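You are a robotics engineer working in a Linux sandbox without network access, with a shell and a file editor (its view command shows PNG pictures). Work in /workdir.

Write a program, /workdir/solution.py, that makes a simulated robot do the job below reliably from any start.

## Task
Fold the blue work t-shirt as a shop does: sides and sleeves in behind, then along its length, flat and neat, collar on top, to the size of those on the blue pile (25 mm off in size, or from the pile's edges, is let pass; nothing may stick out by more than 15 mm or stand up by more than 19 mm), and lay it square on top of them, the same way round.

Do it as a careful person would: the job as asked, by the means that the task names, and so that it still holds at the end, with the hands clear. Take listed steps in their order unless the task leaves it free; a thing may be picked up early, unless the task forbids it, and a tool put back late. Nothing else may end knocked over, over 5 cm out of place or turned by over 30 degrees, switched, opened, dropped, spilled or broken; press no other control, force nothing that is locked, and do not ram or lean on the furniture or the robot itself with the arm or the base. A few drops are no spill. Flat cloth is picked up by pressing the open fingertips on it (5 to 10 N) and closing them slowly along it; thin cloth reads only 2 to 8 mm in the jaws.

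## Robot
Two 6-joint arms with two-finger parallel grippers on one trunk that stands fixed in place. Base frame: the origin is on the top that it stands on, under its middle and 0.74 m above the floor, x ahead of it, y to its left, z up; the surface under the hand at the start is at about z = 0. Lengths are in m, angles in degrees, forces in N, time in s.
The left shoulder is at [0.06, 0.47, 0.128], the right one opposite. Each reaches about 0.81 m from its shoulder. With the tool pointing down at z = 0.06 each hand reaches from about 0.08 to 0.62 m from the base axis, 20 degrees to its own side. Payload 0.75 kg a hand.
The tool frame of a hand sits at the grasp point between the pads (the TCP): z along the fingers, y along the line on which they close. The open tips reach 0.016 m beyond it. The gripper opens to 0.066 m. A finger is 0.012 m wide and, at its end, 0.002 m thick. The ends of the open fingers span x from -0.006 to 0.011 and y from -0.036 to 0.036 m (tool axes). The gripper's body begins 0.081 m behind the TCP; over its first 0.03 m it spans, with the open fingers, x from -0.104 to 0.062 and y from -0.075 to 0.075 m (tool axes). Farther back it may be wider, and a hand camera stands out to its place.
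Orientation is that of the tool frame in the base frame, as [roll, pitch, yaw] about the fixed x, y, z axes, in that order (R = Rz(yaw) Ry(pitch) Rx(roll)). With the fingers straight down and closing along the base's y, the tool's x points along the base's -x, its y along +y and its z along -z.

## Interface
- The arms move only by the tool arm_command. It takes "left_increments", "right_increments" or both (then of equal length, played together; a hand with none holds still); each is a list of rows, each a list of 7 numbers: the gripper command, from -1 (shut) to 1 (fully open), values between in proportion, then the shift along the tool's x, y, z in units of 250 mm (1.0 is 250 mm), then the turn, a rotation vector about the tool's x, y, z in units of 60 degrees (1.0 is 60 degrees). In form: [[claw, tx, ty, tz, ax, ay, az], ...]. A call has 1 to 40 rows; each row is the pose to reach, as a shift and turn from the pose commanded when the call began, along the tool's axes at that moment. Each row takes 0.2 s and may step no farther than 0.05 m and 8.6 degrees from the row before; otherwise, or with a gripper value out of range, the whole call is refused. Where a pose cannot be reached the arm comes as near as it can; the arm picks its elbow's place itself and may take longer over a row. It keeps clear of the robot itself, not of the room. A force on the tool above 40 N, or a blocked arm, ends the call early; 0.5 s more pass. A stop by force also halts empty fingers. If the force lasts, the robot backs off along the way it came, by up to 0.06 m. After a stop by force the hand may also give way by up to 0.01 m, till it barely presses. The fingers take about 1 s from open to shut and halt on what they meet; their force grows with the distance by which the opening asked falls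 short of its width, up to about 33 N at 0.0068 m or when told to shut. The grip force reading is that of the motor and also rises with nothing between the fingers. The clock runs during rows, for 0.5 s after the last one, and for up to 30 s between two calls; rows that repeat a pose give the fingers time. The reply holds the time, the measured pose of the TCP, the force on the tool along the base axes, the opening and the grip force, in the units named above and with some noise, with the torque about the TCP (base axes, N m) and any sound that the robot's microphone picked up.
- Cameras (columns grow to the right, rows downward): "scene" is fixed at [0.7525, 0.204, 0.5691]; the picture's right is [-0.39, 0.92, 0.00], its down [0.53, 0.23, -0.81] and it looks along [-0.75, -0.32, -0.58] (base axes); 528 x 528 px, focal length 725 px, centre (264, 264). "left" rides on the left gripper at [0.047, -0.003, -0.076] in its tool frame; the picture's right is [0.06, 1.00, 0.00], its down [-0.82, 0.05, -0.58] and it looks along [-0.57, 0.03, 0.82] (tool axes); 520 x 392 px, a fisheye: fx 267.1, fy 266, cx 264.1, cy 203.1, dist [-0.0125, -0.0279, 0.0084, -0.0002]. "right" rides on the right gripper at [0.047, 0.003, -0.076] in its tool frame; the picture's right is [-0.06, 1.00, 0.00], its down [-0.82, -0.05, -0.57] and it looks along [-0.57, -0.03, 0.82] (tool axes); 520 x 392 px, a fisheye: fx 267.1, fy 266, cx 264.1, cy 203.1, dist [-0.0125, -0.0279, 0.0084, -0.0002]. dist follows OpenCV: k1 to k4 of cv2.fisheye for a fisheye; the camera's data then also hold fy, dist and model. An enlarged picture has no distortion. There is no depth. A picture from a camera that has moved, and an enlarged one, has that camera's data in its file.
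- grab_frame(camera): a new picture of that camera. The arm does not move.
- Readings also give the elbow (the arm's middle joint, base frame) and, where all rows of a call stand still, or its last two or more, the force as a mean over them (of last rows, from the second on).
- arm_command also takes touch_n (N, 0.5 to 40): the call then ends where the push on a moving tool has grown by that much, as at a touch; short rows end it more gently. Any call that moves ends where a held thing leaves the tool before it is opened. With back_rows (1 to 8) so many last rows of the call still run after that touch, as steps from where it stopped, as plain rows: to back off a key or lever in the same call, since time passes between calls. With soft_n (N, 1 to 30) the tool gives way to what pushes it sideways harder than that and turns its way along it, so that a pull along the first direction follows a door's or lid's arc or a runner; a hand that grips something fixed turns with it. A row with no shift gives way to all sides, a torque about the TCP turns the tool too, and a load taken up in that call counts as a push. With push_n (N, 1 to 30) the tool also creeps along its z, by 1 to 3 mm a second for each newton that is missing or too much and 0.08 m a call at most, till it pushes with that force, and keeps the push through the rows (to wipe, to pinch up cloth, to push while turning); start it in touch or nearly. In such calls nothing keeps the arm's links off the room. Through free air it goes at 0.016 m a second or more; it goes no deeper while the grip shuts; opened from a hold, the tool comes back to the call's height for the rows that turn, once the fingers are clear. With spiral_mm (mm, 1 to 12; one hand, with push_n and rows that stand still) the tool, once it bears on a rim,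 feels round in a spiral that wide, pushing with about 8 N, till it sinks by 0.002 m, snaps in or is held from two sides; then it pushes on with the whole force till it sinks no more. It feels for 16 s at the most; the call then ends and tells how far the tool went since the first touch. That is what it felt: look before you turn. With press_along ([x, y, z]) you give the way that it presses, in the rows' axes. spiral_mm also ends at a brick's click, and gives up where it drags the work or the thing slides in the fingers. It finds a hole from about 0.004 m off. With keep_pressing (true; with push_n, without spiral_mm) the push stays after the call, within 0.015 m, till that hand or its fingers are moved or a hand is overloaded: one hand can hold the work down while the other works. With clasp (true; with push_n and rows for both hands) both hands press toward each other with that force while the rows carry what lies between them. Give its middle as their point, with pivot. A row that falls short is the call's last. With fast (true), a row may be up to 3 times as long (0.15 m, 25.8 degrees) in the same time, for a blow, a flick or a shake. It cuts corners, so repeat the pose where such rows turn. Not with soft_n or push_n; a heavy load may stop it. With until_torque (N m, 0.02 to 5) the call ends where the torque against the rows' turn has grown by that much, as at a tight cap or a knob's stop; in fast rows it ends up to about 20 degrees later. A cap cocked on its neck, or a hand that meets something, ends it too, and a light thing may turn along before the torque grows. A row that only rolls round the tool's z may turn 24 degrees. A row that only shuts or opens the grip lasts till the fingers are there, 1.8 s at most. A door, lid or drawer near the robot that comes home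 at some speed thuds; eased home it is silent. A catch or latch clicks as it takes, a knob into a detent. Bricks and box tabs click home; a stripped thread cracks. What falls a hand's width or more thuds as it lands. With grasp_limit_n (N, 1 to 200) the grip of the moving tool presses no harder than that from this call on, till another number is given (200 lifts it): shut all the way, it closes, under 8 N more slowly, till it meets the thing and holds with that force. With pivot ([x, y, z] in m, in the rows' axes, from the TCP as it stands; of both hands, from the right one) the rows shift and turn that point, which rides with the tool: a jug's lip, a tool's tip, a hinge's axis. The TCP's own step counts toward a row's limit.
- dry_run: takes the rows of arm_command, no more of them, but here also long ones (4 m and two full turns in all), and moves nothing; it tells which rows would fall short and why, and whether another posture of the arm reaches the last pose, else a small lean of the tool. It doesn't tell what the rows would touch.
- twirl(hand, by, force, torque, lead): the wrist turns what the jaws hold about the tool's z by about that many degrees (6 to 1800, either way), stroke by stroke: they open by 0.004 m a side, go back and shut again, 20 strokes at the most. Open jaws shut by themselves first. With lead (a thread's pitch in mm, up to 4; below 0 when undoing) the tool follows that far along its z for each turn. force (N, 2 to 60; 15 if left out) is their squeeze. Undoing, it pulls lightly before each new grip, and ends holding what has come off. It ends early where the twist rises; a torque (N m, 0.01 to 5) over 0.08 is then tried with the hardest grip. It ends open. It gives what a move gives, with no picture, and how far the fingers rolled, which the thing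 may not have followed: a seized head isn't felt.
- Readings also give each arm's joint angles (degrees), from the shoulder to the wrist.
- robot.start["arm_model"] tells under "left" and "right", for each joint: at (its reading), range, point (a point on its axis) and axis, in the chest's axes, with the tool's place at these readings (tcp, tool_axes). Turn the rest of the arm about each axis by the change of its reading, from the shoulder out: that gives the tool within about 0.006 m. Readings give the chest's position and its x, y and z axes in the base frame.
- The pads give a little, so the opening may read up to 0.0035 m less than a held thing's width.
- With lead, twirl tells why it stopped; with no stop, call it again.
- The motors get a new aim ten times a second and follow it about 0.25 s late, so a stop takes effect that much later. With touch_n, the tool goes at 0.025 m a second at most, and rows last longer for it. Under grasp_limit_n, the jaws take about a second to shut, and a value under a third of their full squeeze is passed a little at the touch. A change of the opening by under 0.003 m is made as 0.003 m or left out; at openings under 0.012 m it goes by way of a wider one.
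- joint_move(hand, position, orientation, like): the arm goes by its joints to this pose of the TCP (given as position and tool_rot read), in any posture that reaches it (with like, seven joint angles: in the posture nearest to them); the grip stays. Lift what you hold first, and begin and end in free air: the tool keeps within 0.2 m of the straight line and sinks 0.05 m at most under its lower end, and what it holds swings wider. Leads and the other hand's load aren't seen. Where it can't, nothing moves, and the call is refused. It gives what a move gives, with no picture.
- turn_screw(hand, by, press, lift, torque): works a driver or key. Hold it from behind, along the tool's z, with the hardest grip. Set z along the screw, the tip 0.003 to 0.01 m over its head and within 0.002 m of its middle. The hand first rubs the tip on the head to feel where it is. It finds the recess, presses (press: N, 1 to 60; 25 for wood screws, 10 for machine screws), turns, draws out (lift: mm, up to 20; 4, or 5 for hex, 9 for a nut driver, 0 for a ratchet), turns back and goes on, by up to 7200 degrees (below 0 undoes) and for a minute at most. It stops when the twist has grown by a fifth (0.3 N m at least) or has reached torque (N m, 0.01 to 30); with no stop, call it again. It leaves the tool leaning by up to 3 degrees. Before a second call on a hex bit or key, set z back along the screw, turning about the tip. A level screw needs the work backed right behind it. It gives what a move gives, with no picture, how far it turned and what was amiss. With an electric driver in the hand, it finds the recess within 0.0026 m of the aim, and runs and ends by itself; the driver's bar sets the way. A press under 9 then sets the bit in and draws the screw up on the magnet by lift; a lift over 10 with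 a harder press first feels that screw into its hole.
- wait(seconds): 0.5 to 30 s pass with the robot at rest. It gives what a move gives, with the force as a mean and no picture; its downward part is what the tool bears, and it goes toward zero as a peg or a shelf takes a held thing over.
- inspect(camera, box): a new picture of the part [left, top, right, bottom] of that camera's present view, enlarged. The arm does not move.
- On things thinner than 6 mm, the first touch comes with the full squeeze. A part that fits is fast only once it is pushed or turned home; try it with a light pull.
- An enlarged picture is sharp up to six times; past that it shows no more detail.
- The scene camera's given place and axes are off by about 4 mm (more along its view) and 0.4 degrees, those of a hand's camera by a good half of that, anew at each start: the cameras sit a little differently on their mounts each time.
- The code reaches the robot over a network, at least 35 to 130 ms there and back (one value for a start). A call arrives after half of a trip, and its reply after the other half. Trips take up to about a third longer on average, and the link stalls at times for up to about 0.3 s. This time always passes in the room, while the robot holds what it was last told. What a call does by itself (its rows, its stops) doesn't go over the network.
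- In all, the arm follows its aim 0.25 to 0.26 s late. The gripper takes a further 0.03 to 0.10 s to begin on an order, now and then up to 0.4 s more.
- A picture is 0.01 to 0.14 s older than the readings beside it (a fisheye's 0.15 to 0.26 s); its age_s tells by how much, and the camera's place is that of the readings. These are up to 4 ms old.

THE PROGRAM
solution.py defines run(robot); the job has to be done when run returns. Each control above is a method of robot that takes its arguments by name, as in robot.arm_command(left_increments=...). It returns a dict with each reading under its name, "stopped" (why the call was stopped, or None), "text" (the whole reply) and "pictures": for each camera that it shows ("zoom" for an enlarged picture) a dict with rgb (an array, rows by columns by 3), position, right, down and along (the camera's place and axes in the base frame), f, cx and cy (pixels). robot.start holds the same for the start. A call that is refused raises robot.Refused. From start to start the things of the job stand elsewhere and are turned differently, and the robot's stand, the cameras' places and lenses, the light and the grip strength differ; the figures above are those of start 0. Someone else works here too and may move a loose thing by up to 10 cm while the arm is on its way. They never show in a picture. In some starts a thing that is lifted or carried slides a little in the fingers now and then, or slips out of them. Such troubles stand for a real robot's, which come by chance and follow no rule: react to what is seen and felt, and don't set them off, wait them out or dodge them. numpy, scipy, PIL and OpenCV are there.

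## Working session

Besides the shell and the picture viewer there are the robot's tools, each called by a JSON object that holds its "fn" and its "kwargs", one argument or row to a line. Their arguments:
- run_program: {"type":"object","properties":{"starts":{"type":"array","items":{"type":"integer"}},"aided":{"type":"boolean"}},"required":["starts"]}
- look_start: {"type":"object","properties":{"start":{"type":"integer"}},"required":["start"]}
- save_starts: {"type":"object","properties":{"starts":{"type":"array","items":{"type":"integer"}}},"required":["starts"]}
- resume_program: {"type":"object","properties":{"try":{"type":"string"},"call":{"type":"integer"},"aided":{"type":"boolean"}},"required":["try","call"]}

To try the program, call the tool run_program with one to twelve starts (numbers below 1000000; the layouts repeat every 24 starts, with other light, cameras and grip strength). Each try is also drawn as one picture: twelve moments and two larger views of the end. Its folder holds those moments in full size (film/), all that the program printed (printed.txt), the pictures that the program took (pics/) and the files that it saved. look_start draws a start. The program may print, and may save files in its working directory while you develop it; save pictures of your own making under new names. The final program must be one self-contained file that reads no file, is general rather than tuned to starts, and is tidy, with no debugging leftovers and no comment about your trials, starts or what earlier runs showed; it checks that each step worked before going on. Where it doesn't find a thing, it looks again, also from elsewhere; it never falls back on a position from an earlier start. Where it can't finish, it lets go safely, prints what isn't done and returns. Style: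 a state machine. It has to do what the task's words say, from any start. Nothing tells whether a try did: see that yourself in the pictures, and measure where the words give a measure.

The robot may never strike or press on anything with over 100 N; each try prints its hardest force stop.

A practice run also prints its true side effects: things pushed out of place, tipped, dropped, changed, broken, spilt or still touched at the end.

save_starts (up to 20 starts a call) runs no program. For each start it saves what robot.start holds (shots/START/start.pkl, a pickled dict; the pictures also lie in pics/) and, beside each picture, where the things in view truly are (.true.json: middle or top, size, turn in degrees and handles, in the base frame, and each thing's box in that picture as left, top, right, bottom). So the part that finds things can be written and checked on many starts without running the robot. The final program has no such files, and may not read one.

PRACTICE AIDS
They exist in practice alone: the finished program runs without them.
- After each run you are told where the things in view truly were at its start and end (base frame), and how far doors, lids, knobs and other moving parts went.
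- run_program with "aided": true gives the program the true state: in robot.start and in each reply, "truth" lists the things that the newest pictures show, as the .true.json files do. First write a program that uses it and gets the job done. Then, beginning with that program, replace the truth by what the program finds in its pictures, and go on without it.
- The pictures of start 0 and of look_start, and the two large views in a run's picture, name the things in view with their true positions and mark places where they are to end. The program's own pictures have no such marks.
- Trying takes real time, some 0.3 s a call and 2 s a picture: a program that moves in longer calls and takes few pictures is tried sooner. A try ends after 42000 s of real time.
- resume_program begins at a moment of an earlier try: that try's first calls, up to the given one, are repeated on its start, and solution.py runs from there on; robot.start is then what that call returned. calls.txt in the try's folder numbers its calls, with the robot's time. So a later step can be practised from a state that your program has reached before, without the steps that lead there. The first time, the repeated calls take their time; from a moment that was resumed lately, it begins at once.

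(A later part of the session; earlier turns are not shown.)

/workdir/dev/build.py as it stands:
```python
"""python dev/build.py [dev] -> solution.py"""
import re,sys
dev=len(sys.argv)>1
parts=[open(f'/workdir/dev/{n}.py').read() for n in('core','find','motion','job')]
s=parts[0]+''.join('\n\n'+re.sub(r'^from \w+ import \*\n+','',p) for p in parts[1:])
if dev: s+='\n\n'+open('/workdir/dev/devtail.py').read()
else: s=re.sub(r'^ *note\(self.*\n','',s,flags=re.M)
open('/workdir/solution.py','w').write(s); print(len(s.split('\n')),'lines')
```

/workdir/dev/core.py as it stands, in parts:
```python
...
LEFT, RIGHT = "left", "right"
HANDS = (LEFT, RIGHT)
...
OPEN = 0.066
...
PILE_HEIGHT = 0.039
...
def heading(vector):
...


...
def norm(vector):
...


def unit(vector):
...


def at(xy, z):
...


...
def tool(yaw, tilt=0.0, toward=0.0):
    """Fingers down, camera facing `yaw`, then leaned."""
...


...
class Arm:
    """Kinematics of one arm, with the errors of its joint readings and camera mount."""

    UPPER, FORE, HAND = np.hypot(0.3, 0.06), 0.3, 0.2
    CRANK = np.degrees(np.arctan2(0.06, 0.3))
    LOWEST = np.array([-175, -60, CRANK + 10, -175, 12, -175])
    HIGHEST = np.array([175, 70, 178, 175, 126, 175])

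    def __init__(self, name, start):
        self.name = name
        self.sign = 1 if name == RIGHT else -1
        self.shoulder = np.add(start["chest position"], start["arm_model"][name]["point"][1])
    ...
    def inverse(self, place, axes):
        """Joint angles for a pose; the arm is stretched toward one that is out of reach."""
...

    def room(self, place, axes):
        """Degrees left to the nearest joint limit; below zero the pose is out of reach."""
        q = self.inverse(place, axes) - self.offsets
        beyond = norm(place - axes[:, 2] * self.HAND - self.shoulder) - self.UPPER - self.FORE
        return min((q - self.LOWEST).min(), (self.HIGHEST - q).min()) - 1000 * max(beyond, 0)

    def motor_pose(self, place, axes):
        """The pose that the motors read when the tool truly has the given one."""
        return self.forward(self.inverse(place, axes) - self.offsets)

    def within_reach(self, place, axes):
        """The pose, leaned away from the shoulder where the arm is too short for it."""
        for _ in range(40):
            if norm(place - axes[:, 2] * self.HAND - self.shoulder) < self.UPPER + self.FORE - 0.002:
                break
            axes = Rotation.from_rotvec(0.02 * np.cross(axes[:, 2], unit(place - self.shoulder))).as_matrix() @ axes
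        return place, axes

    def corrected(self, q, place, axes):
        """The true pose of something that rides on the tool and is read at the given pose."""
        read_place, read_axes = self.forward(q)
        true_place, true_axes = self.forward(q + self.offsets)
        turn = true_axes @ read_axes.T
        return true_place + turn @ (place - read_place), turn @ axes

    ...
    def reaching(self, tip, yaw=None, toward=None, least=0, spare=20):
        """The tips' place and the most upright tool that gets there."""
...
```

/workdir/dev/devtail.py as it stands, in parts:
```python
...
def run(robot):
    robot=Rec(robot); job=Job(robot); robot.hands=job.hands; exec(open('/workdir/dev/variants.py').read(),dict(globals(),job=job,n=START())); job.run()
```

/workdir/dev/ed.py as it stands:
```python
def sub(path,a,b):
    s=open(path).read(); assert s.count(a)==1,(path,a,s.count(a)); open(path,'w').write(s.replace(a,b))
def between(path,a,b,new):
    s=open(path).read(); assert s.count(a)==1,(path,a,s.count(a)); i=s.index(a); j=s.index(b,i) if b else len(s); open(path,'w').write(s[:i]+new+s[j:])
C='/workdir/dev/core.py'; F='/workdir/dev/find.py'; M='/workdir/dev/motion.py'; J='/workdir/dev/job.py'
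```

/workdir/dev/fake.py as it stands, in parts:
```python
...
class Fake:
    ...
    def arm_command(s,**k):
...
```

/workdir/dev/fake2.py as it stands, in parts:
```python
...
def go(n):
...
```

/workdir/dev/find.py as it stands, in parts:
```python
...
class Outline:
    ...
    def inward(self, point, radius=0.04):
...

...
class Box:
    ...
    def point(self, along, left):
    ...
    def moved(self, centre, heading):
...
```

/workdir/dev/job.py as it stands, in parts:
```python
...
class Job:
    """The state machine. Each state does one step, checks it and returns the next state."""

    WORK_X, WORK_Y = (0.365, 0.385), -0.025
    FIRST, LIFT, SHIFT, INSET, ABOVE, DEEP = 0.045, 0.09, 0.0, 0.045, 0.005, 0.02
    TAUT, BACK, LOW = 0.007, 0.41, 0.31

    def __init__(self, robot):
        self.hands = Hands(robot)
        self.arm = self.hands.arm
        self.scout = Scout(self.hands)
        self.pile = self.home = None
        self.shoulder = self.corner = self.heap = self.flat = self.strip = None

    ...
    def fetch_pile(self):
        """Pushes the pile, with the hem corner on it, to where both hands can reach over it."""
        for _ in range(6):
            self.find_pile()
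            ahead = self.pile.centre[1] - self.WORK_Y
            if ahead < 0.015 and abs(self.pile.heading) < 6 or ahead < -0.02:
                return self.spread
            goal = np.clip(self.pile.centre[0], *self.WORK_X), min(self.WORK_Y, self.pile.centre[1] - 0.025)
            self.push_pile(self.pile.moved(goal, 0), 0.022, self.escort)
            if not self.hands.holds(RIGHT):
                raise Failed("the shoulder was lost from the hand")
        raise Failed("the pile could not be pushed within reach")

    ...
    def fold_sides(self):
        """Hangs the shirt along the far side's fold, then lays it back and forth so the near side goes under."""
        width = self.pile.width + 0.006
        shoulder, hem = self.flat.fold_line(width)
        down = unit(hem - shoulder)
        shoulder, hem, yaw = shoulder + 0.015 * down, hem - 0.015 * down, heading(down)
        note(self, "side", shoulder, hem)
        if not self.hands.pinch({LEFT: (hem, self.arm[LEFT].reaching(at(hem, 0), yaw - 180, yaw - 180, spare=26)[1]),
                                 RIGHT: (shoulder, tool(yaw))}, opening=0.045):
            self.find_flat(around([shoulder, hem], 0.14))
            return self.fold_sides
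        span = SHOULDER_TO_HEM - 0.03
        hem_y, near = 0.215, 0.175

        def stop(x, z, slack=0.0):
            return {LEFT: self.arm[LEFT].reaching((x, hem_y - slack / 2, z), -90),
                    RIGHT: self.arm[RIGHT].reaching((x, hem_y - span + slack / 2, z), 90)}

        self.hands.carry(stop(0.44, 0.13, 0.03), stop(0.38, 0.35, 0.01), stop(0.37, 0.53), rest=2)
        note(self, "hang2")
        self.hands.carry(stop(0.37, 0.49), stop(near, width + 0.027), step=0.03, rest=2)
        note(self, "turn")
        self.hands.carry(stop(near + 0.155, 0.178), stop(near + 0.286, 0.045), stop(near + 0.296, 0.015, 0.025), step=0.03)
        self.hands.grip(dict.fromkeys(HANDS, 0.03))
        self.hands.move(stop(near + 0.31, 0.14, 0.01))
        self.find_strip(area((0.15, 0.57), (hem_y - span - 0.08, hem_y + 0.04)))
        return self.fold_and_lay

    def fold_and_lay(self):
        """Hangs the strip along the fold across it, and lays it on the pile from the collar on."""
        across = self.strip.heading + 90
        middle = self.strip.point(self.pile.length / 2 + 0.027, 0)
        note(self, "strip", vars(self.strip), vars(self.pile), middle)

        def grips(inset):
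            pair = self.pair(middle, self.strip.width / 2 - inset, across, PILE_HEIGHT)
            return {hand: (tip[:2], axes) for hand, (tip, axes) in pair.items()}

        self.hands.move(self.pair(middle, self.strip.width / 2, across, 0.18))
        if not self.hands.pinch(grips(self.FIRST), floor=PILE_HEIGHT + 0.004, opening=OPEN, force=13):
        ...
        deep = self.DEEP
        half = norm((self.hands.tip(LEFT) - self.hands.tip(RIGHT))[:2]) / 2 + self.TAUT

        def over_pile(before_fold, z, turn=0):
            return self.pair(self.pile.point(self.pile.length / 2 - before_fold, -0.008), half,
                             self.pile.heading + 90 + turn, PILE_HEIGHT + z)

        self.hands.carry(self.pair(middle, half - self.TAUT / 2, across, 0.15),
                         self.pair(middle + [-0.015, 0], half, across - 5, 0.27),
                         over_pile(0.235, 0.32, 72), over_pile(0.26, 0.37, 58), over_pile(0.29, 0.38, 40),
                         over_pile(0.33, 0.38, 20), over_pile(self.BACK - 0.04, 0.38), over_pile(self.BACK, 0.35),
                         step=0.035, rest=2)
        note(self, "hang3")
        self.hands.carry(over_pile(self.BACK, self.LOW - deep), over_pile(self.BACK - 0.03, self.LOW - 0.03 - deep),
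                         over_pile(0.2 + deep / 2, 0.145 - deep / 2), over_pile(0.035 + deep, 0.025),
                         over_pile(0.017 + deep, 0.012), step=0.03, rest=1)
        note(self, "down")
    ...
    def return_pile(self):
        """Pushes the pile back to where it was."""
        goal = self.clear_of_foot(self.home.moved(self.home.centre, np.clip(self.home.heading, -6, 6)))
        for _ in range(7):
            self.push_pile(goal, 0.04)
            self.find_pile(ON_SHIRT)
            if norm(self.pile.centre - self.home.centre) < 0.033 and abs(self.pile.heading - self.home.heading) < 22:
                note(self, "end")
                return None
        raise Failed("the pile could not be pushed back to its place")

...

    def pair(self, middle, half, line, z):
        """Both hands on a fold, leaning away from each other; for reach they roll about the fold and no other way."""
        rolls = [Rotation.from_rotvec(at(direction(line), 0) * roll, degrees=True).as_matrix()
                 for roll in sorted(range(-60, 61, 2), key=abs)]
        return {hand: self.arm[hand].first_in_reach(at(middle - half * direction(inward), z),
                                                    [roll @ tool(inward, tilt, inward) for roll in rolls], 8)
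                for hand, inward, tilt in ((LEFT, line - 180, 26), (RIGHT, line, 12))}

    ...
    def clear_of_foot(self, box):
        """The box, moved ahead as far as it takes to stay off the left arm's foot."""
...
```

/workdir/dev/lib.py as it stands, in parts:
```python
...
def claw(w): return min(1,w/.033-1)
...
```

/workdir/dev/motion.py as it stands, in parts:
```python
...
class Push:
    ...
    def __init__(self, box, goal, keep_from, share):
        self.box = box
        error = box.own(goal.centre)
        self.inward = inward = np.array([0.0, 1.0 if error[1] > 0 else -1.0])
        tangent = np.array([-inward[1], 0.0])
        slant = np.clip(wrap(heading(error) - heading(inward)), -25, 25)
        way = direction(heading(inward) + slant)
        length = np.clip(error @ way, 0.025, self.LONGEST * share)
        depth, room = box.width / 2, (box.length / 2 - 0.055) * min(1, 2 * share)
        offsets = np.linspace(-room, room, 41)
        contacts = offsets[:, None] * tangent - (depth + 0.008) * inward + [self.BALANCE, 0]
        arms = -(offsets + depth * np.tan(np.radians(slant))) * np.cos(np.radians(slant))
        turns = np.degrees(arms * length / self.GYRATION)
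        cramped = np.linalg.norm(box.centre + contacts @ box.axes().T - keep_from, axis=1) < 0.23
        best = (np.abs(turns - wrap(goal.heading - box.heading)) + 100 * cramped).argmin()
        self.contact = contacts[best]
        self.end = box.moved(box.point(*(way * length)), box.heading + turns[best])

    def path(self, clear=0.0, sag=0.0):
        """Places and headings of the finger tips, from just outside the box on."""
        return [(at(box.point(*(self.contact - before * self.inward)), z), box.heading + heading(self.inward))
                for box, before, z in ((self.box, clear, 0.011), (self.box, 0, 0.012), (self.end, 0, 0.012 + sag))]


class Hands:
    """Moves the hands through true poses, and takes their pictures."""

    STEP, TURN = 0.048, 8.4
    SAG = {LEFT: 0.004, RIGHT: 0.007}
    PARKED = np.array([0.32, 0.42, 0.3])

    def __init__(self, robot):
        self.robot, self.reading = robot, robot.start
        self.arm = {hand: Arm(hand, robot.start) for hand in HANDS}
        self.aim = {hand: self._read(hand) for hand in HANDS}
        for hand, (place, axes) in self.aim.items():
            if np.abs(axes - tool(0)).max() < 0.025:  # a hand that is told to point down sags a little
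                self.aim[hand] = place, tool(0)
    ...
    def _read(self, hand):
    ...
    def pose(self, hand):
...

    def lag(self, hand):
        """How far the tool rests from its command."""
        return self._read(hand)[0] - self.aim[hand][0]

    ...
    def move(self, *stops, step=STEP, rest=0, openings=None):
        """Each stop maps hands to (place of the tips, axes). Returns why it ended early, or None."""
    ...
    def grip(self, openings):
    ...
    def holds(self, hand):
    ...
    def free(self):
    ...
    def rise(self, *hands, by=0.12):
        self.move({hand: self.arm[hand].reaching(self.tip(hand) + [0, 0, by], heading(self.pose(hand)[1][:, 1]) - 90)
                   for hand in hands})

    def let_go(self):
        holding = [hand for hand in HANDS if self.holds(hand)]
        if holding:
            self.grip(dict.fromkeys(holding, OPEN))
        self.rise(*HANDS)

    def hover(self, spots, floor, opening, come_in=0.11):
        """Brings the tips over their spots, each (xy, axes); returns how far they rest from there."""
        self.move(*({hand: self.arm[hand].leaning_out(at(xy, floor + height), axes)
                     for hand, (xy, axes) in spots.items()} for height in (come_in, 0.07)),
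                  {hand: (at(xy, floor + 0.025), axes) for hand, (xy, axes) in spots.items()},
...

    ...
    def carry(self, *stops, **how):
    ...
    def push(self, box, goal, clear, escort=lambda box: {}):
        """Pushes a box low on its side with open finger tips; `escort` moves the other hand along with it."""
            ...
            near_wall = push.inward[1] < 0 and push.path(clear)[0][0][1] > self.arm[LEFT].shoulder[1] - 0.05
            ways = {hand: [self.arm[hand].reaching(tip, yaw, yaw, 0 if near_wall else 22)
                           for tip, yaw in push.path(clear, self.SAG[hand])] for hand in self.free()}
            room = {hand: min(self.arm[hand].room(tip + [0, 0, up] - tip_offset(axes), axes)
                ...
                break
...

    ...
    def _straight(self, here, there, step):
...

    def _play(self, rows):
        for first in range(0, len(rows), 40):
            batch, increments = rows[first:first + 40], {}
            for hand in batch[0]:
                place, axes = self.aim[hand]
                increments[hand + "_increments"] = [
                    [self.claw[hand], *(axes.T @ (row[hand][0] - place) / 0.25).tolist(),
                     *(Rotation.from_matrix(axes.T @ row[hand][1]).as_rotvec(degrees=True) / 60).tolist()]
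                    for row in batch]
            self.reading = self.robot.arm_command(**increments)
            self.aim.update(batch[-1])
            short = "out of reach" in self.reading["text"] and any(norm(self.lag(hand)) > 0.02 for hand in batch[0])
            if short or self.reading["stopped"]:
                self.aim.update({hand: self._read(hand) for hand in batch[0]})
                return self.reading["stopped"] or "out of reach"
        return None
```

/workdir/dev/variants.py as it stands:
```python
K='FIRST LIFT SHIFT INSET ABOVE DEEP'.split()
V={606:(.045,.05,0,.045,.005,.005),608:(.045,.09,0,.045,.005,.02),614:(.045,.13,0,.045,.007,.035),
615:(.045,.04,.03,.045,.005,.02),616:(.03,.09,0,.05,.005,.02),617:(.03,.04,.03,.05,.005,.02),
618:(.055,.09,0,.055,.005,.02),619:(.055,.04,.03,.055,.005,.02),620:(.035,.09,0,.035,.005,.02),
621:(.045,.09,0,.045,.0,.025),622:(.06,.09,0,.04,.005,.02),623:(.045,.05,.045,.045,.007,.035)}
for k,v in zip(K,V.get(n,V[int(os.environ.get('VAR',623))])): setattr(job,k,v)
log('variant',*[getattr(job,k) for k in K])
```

View /workdir/viz/s.png

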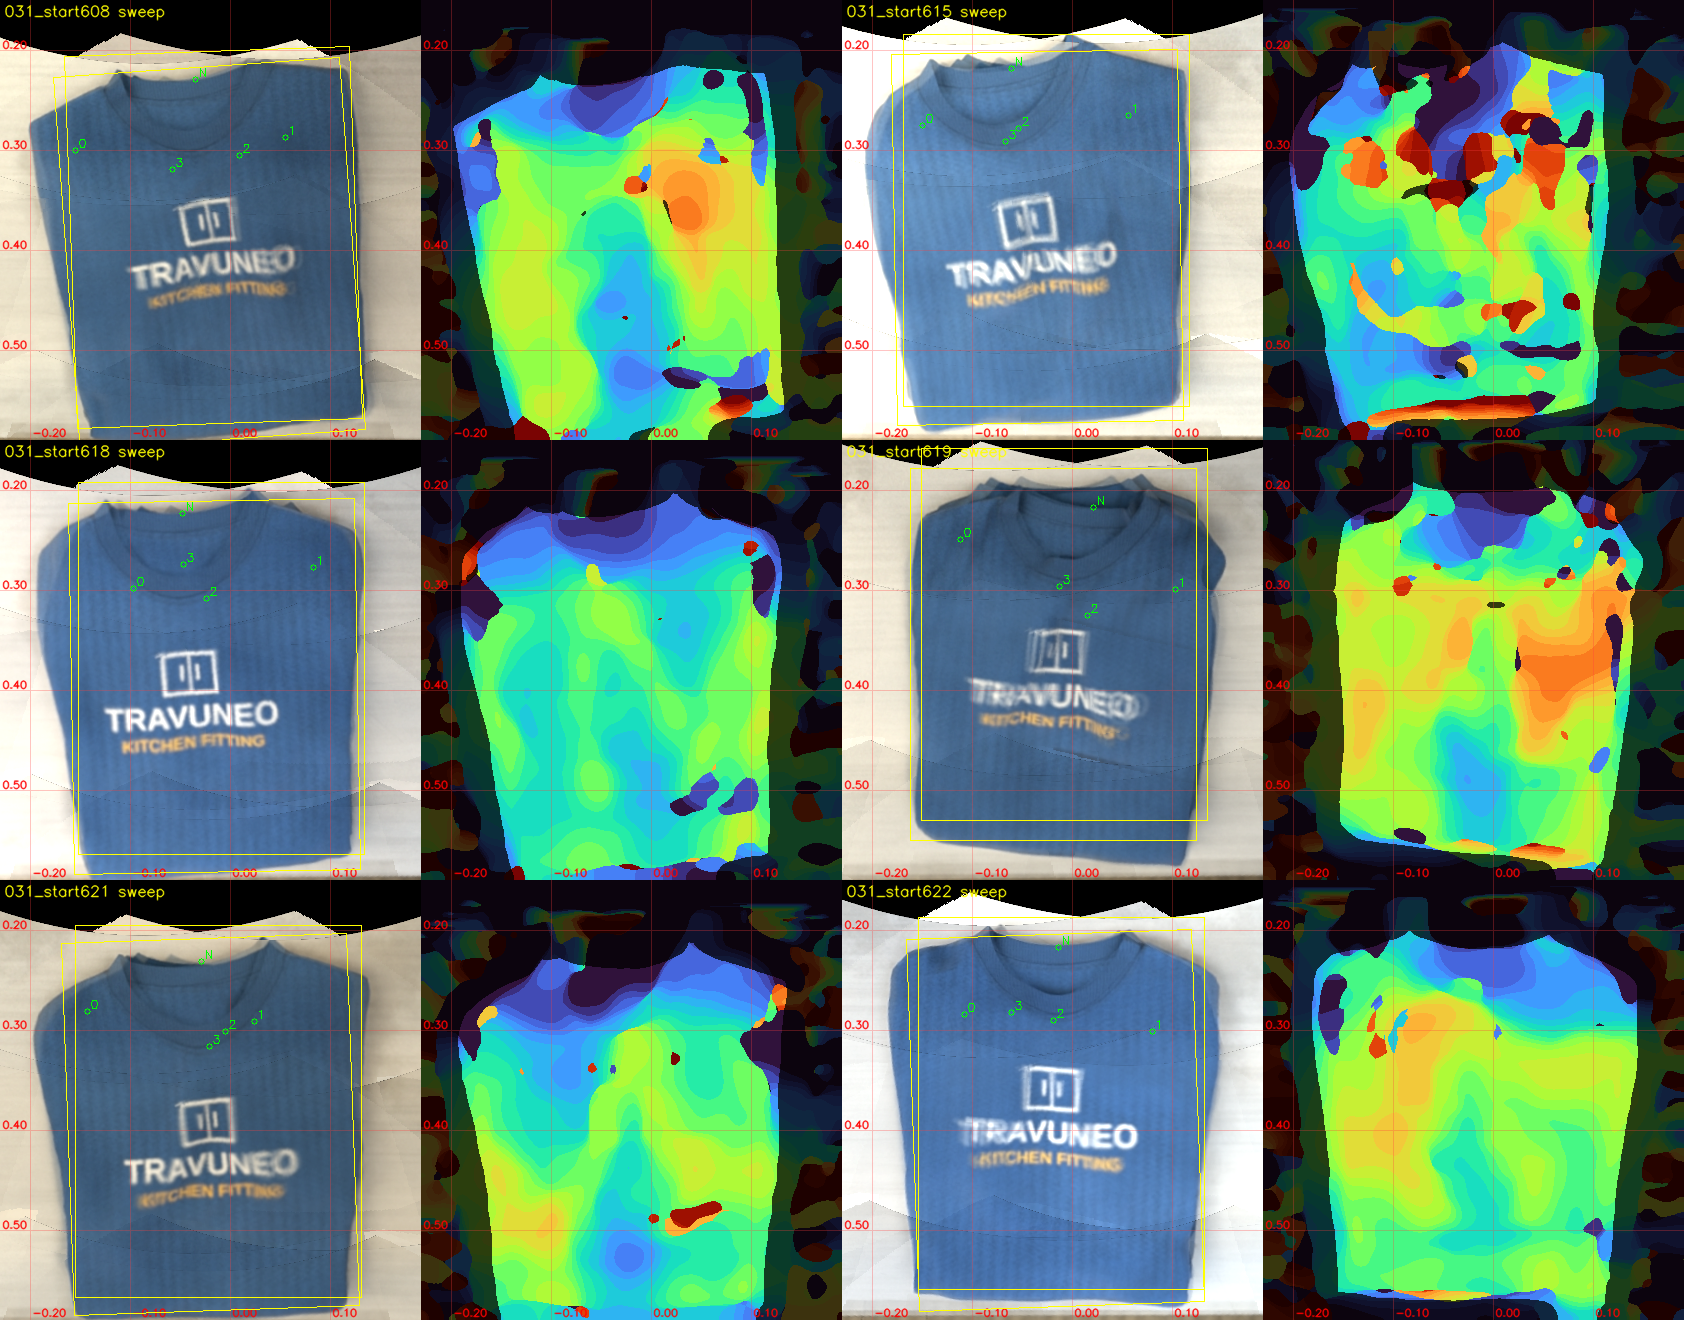

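```bash
cd /workdir && mkdir -p dev/old031 && cp dev/{core,find,motion,job,devtail,variants}.py dev/old031/ && python - <<'E'
import sys; sys.path.insert(0,'dev')
from ed import *
# reach
between(C,'    def within_reach(','    def corrected(','''    def within_reach(self, place, axes):
        """The pose, leaned away from the shoulder where the arm is too short for it."""
        for _ in range(40):
            if self.overreach(place, axes) < -0.002:
                break
            axes = Rotation.from_rotvec(0.02 * np.cross(axes[:, 2], unit(place - self.shoulder))).as_matrix() @ axes
        return place, axes

''')
between(C,'    def room(self','    def motor_pose(','''    def overreach(self, place, axes):
        """How far the wrist, which is aimed high to make up for its sag, lies beyond the arm's length."""
        return norm(place - axes[:, 2] * self.HAND + [0, 0, self.SAG] - self.shoulder) - self.UPPER - self.FORE

    def room(self, place, axes):
        """Degrees left to the nearest joint limit; below zero the pose is out of reach."""
        q = self.inverse(place, axes) - self.offsets
        return min((q - self.LOWEST).min(), (self.HIGHEST - q).min()) - 1000 * max(self.overreach(place, axes), 0)

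''')
sub(C,'UPPER, FORE, HAND = np.hypot(0.3, 0.06), 0.3, 0.2','UPPER, FORE, HAND, SAG = np.hypot(0.3, 0.06), 0.3, 0.2, 0.012')
between(M,'    def _play(',None,'''    def _play(self, rows):
        """Sends rows; after one that falls short it goes on from where the hands are."""
        detours = 0
        while rows:
            self._send(rows[:40])
            hands = list(rows[0])
            short = "out of reach" in self.reading["text"] and any(norm(self.lag(hand)) > 0.025 for hand in hands)
            if not short and not self.reading["stopped"]:
                rows = rows[40:]
                continue
            here = {hand: self._read(hand) for hand in hands}
            self.aim.update(here)
            done = np.argmin([sum(norm(row[hand][0] - here[hand][0]) for hand in hands) for row in rows])
            rows, detours = rows[done + 2:], detours + 1
            if self.reading["stopped"] or not rows or detours > 4:
                return self.reading["stopped"] or "out of reach"
            rows = self._straight(here, rows[0], self.STEP) + rows[1:]
        return None

    def _send(self, rows):
        increments = {}
        for hand in rows[0]:
            place, axes = self.aim[hand]
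            increments[hand + "_increments"] = [
                [self.claw[hand], *(axes.T @ (row[hand][0] - place) / 0.25).tolist(),
                 *(Rotation.from_matrix(axes.T @ row[hand][1]).as_rotvec(degrees=True) / 60).tolist()]
                for row in rows]
        self.reading = self.robot.arm_command(**increments)
        self.aim.update(rows[-1])
''')
# pushes
sub(M,'''    SAG = {LEFT: 0.004, RIGHT: 0.007}
''','')
sub(M,'''            ways = {hand: [self.arm[hand].reaching(tip, yaw, yaw, 0 if near_wall else 22)
                           for tip, yaw in push.path(clear, self.SAG[hand])] for hand in self.free()}''',
'''            sag = 0.007 if push.inward[1] > 0 else np.interp(push.end.centre[1], (0.0, 0.15), (-0.002, 0.003))
            ways = {hand: [self.arm[hand].reaching(tip, yaw, yaw, 0 if near_wall else 22)
                           for tip, yaw in push.path(clear, sag)] for hand in self.free()}''')
sub(M,'''        return [(at(box.point(*(self.contact - before * self.inward)), z), box.heading + heading(self.inward))
                for box, before, z in ((self.box, clear, 0.011), (self.box, 0, 0.012), (self.end, 0, 0.012 + sag))]''',
'''        return [(at(box.point(*(self.contact + beside)), z), box.heading + heading(self.inward))
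                for box, beside, z in ((self.box, -clear * self.inward, 0.011), (self.box, 0, 0.012),
                                       (self.end, self.slip + 0.01 * self.inward, 0.012 + sag))]''')
sub(M,'''        self.contact = contacts[best]
''','''        self.slip = np.array([length * np.clip(0.5 * way[0] - 0.06, -0.14, 0.1), 0])
        self.contact = contacts[best] - self.slip / 2
''')
sub(M,'''        """Places and headings of the finger tips, from just outside the box on."""''','''        """Places and headings of the finger tips from just outside the box on; they slip along it as they go."""''')
between(M,'    def let_go(','    def hover(','''    def let_go(self):
        """Lowers what the hands hold, opens them and lifts them clear."""
        holding = [hand for hand in HANDS if self.holds(hand)]
        if holding:
            self.move({hand: self.arm[hand].reaching(np.minimum(self.tip(hand), [0.45, 1, 0.11]), self.yaw(hand))
                       for hand in holding}, step=0.03)
            self.grip(dict.fromkeys(holding, OPEN))
        self.rise(*HANDS)

''')
sub(M,'''        self.move({hand: self.arm[hand].reaching(self.tip(hand) + [0, 0, by], heading(self.pose(hand)[1][:, 1]) - 90)
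                   for hand in hands})''','''        self.move({hand: self.arm[hand].reaching(self.tip(hand) + [0, 0, by], self.yaw(hand)) for hand in hands})''')
sub(M,'''    def lag(self, hand):''','''    def yaw(self, hand):
        return heading(self.pose(hand)[1][:, 1]) - 90

    def lag(self, hand):''')
# job
sub(J,'''    FIRST, LIFT, SHIFT, INSET, ABOVE, DEEP = 0.045, 0.09, 0.0, 0.045, 0.005, 0.02
''','''    FIRST, LIFT, SHIFT, INSET, ABOVE, DEEP = 0.05, 0.07, 0.0, 0.045, 0.004, 0.028
    TWIST, TAPER = 12, 0.015
''')
sub(J,'if ahead < 0.015 and abs(self.pile.heading) < 6 or ahead < -0.02:','if ahead < 0.022 and abs(self.pile.heading) < 6 or ahead < -0.01:')
sub(J,'''        hem_y, near = 0.215, 0.175

        def stop(x, z, slack=0.0):
            return {LEFT: self.arm[LEFT].reaching((x, hem_y - slack / 2, z), -90),
                    RIGHT: self.arm[RIGHT].reaching((x, hem_y - span + slack / 2, z), 90)}
''','''        hem_y, near, taper = 0.225, 0.175, self.TAPER

        def stop(x, z, slack=0.0, skew=(0.0, 0.0)):
            return {LEFT: self.arm[LEFT].reaching((x, hem_y - slack / 2, z), -90),
                    RIGHT: self.arm[RIGHT].reaching((x + skew[0], hem_y - span + slack / 2, z + skew[1]), 90)}
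''')
sub(J,'stop(near, width + 0.027), step=0.03, rest=2)','stop(near, width + 0.027, 0, (taper / 2, -taper)), step=0.03, rest=2)')
sub(J,'''        self.hands.carry(stop(near + 0.155, 0.178), stop(near + 0.286, 0.045), stop(near + 0.296, 0.015, 0.025), step=0.03)
        self.hands.grip(dict.fromkeys(HANDS, 0.03))
        self.hands.move(stop(near + 0.31, 0.14, 0.01))''','''        short = -taper / 2, 0
        self.hands.carry(stop(near + 0.155, 0.178, 0, short[::-1]), stop(near + 0.286, 0.045, 0, short),
                         stop(near + 0.296, 0.015, 0.025, short), step=0.03)
        self.hands.grip(dict.fromkeys(HANDS, 0.03))
        self.hands.move(stop(near + 0.31, 0.14, 0.01, short))''')
sub(J,'self.pile.length / 2 + 0.027, 0)','self.pile.length / 2 + 0.018, 0)')
sub(J,'''                             self.pile.heading + 90 + turn, PILE_HEIGHT + z)''','''                             self.pile.heading + 90 + turn, PILE_HEIGHT + z, self.TWIST)''')
sub(J,'''self.pair(middle + [-0.015, 0], half, across - 5, 0.27),''','''self.pair(middle + [-0.015, 0], half, across - 5, 0.27, self.TWIST / 2),''')
sub(J,'self.pile.length / 2 - before_fold, -0.008)','self.pile.length / 2 - before_fold, -0.006)')
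sub(J,'def pair(self, middle, half, line, z):','def pair(self, middle, half, line, z, twist=0.0):')
sub(J,'[roll @ tool(inward, tilt, inward) for roll in rolls], 8)','[roll @ tool(inward, tilt + twist, inward) for roll in rolls],\n                                                    8 if z < 0.2 else 14)')
sub(J,'''        goal = self.clear_of_foot(self.home.moved(self.home.centre, np.clip(self.home.heading, -6, 6)))
''','''        steer = np.clip(heading(self.home.centre - self.pile.centre) - 88, -4, min(8, self.home.heading + 16))
        goal = self.clear_of_foot(self.home.moved(self.home.centre, steer))
''')
open('dev/variants.py','w').write('''K='TWIST INSET TAUT'.split()
L=[(8,.035,.007),(14,.035,.007),(20,.035,.007),(8,.05,.007),(14,.05,.007),(20,.05,.007),(11,.043,.004),(17,.043,.004),(11,.043,.01),(17,.043,.01),(24,.03,.005),(5,.06,.007)]
V=dict(zip([624,625,626,627,628,629,631,633,634,635,636,637],L))
for k,v in zip(K,V.get(n,L[int(os.environ.get('VAR',n%12))])): setattr(job,k,v)
log('variant',*[getattr(job,k) for k in K])
''')
E
cat dev/fake.py | head -70; python dev/build.py dev; time python dev/fake2.py 0 1 2 3 4 5 7 9 10 11 12 13 14 22 2>&1 | tail -60
```

```text
"""kinematic stand-in for the robot: checks rows and reach of a script without the simulator"""
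import sys,os,pickle,json,glob,copy,importlib.util; sys.path.insert(0,'/workdir/dev')
import numpy as np
from scipy.spatial.transform import Rotation as Rot
from kin import *
class Fake:
    class Refused(Exception): pass
    def __init__(s,n):
        s.start=pickle.load(open(f'/workdir/shots/{n}/start.pkl','rb')); T={}
        for g in sorted(glob.glob(f'/workdir/shots/{n}/pics/*.true.json'),reverse=True):
            for t in json.load(open(g))['things']: T[(t['name'],tuple(t['centre']))]=t
        s.start['truth']=sorted(T.values(),key=lambda t:'neck' not in t); s.r=copy.deepcopy(s.start); s.n=0
    def arm_command(s,**k):
        s.n+=1
        for h in('left','right'):
            rows=k.get(h+'_increments')
            if not rows: continue
            p=np.array(s.r[h+'_position']); R=Rot.from_euler('xyz',s.r[h+'_tool_rot'],degrees=True).as_matrix(); a=np.array(rows)
            P=p+a[:,1:4]*.25@R.T; Q=R@Rot.from_rotvec(a[:,4:]*60,degrees=True).as_matrix()
            q=[ik(h,x,y) for x,y in zip([p,*P],[R,*Q])]; m=[margin(h,x,y) for x,y in zip(P,Q)]
            if min(m)<0: print('  call',s.n,'margin',h,round(min(m),1),P[int(np.argmin(m))].round(3))
            for i in range(1,len(q)):
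                if q[i] is not None and q[i-1] is not None and abs(q[i]-q[i-1]).max()>25: print('  call',s.n,'jump',h,q[i-1].round(),q[i].round(),P[i-1].round(2))
            s.r[h+'_position']=P[-1].tolist(); s.r[h+'_tool_rot']=Rot.from_matrix(Q[-1]).as_euler('xyz',degrees=True).tolist(); s.r[h+'_gripper_width']=max(.0065,(a[-1,0]+1)*.033); n=len(rows)
            if q[-1] is not None: s.r[h+'_joint angles']=np.insert(q[-1],2,0).tolist()
        s.r['time_s']=round(s.r['time_s']+n*.2+.6,1); s.r['stopped']=None
        return dict(s.r)
    def grab_frame(s,camera): return dict(s.r,pictures={camera:s.start['pictures'][camera]})
    def inspect(s,camera,box): return s.grab_frame(camera)
if __name__=='__main__':
    for n in sys.argv[1:]:
        d=f'/tmp/fake_start{n}'; os.system(f'rm -rf {d}; mkdir {d}'); os.chdir(d)
        sp=importlib.util.spec_from_file_location('sol',os.environ.get('SOL','/workdir/solution.py')); m=importlib.util.module_from_spec(sp); sp.loader.exec_module(m)
        f=Fake(int(n)); print('==',n); m.run(f); print('time',f.r['time_s'])
1321 lines
== 0 time 192.2 calls 80 looks 46 pushes 4
== 1 time 208.8 calls 87 looks 50 pushes 4
== 2 time 174.8 calls 75 looks 44 pushes 2
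== 3 time 175.0 calls 74 looks 41 pushes 2
== 4 time 191.4 calls 79 looks 43 pushes 4
== 5 time 210.6 calls 84 looks 46 pushes 5
== 7 time 179.6 calls 76 looks 44 pushes 3
== 9 time 197.6 calls 79 looks 45 pushes 4
== 10 time 192.4 calls 80 looks 44 pushes 4
== 11 time 189.8 calls 78 looks 44 pushes 4
== 12 time 196.0 calls 81 looks 45 pushes 4
== 13 time 214.6 calls 86 looks 48 pushes 4
== 14 time 174.4 calls 74 looks 42 pushes 2
== 22 time 230.8 calls 94 looks 50 pushes 7
real	0m29.908s
user	0m29.623s
sys	0m0.356s
```

```bash
cd /workdir && wc -l dev/*.py solution.py && cat dev/variants.py && cat dev/build.py
```

```text
    90 dev/ba.py
     8 dev/build.py
    46 dev/cam.py
   358 dev/core.py
    27 dev/data.py
    45 dev/devtail.py
     5 dev/ed.py
    63 dev/exp015.py
    22 dev/exp021.py
    34 dev/fake.py
    42 dev/fake2.py
   265 dev/find.py
    37 dev/fit.py
    15 dev/fit2.py
    20 dev/fric.py
     9 dev/fz.py
    12 dev/gap.py
    25 dev/height.py
   386 dev/job.py
    47 dev/kin.py
    13 dev/lay.py
   104 dev/lib.py
   108 dev/lib2.py
     7 dev/mkworld.py
    11 dev/mo.py
   267 dev/motion.py
     5 dev/msheet.py
    11 dev/osheet.py
    18 dev/overview.py
     8 dev/own.py
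    20 dev/prof.py
    13 dev/pstat.py
    23 dev/pushes.py
    33 dev/rec.py
    25 dev/res.py
     9 dev/sc.py
    23 dev/sheet.py
    10 dev/show3.py
    13 dev/slabs.py
    12 dev/t1.py
    18 dev/t2.py
    18 dev/t3.py
    14 dev/tips.py
     5 dev/variants.py
    10 dev/views.py
    32 dev/x171.py
  1320 solution.py
  3706 total
K='TWIST INSET TAUT'.split()
L=[(8,.035,.007),(14,.035,.007),(20,.035,.007),(8,.05,.007),(14,.05,.007),(20,.05,.007),(11,.043,.004),(17,.043,.004),(11,.043,.01),(17,.043,.01),(24,.03,.005),(5,.06,.007)]
V=dict(zip([624,625,626,627,628,629,631,633,634,635,636,637],L))
for k,v in zip(K,V.get(n,L[int(os.environ.get('VAR',n%12))])): setattr(job,k,v)
log('variant',*[getattr(job,k) for k in K])
"""python dev/build.py [dev] -> solution.py"""
import re,sys
dev=len(sys.argv)>1
parts=[open(f'/workdir/dev/{n}.py').read() for n in('core','find','motion','job')]
s=parts[0]+''.join('\n\n'+re.sub(r'^from \w+ import \*\n+','',p) for p in parts[1:])
if dev: s+='\n\n'+open('/workdir/dev/devtail.py').read()
else: s=re.sub(r'^ *note\(self.*\n','',s,flags=re.M)
open('/workdir/solution.py','w').write(s); print(len(s.split('\n')),'lines')
```

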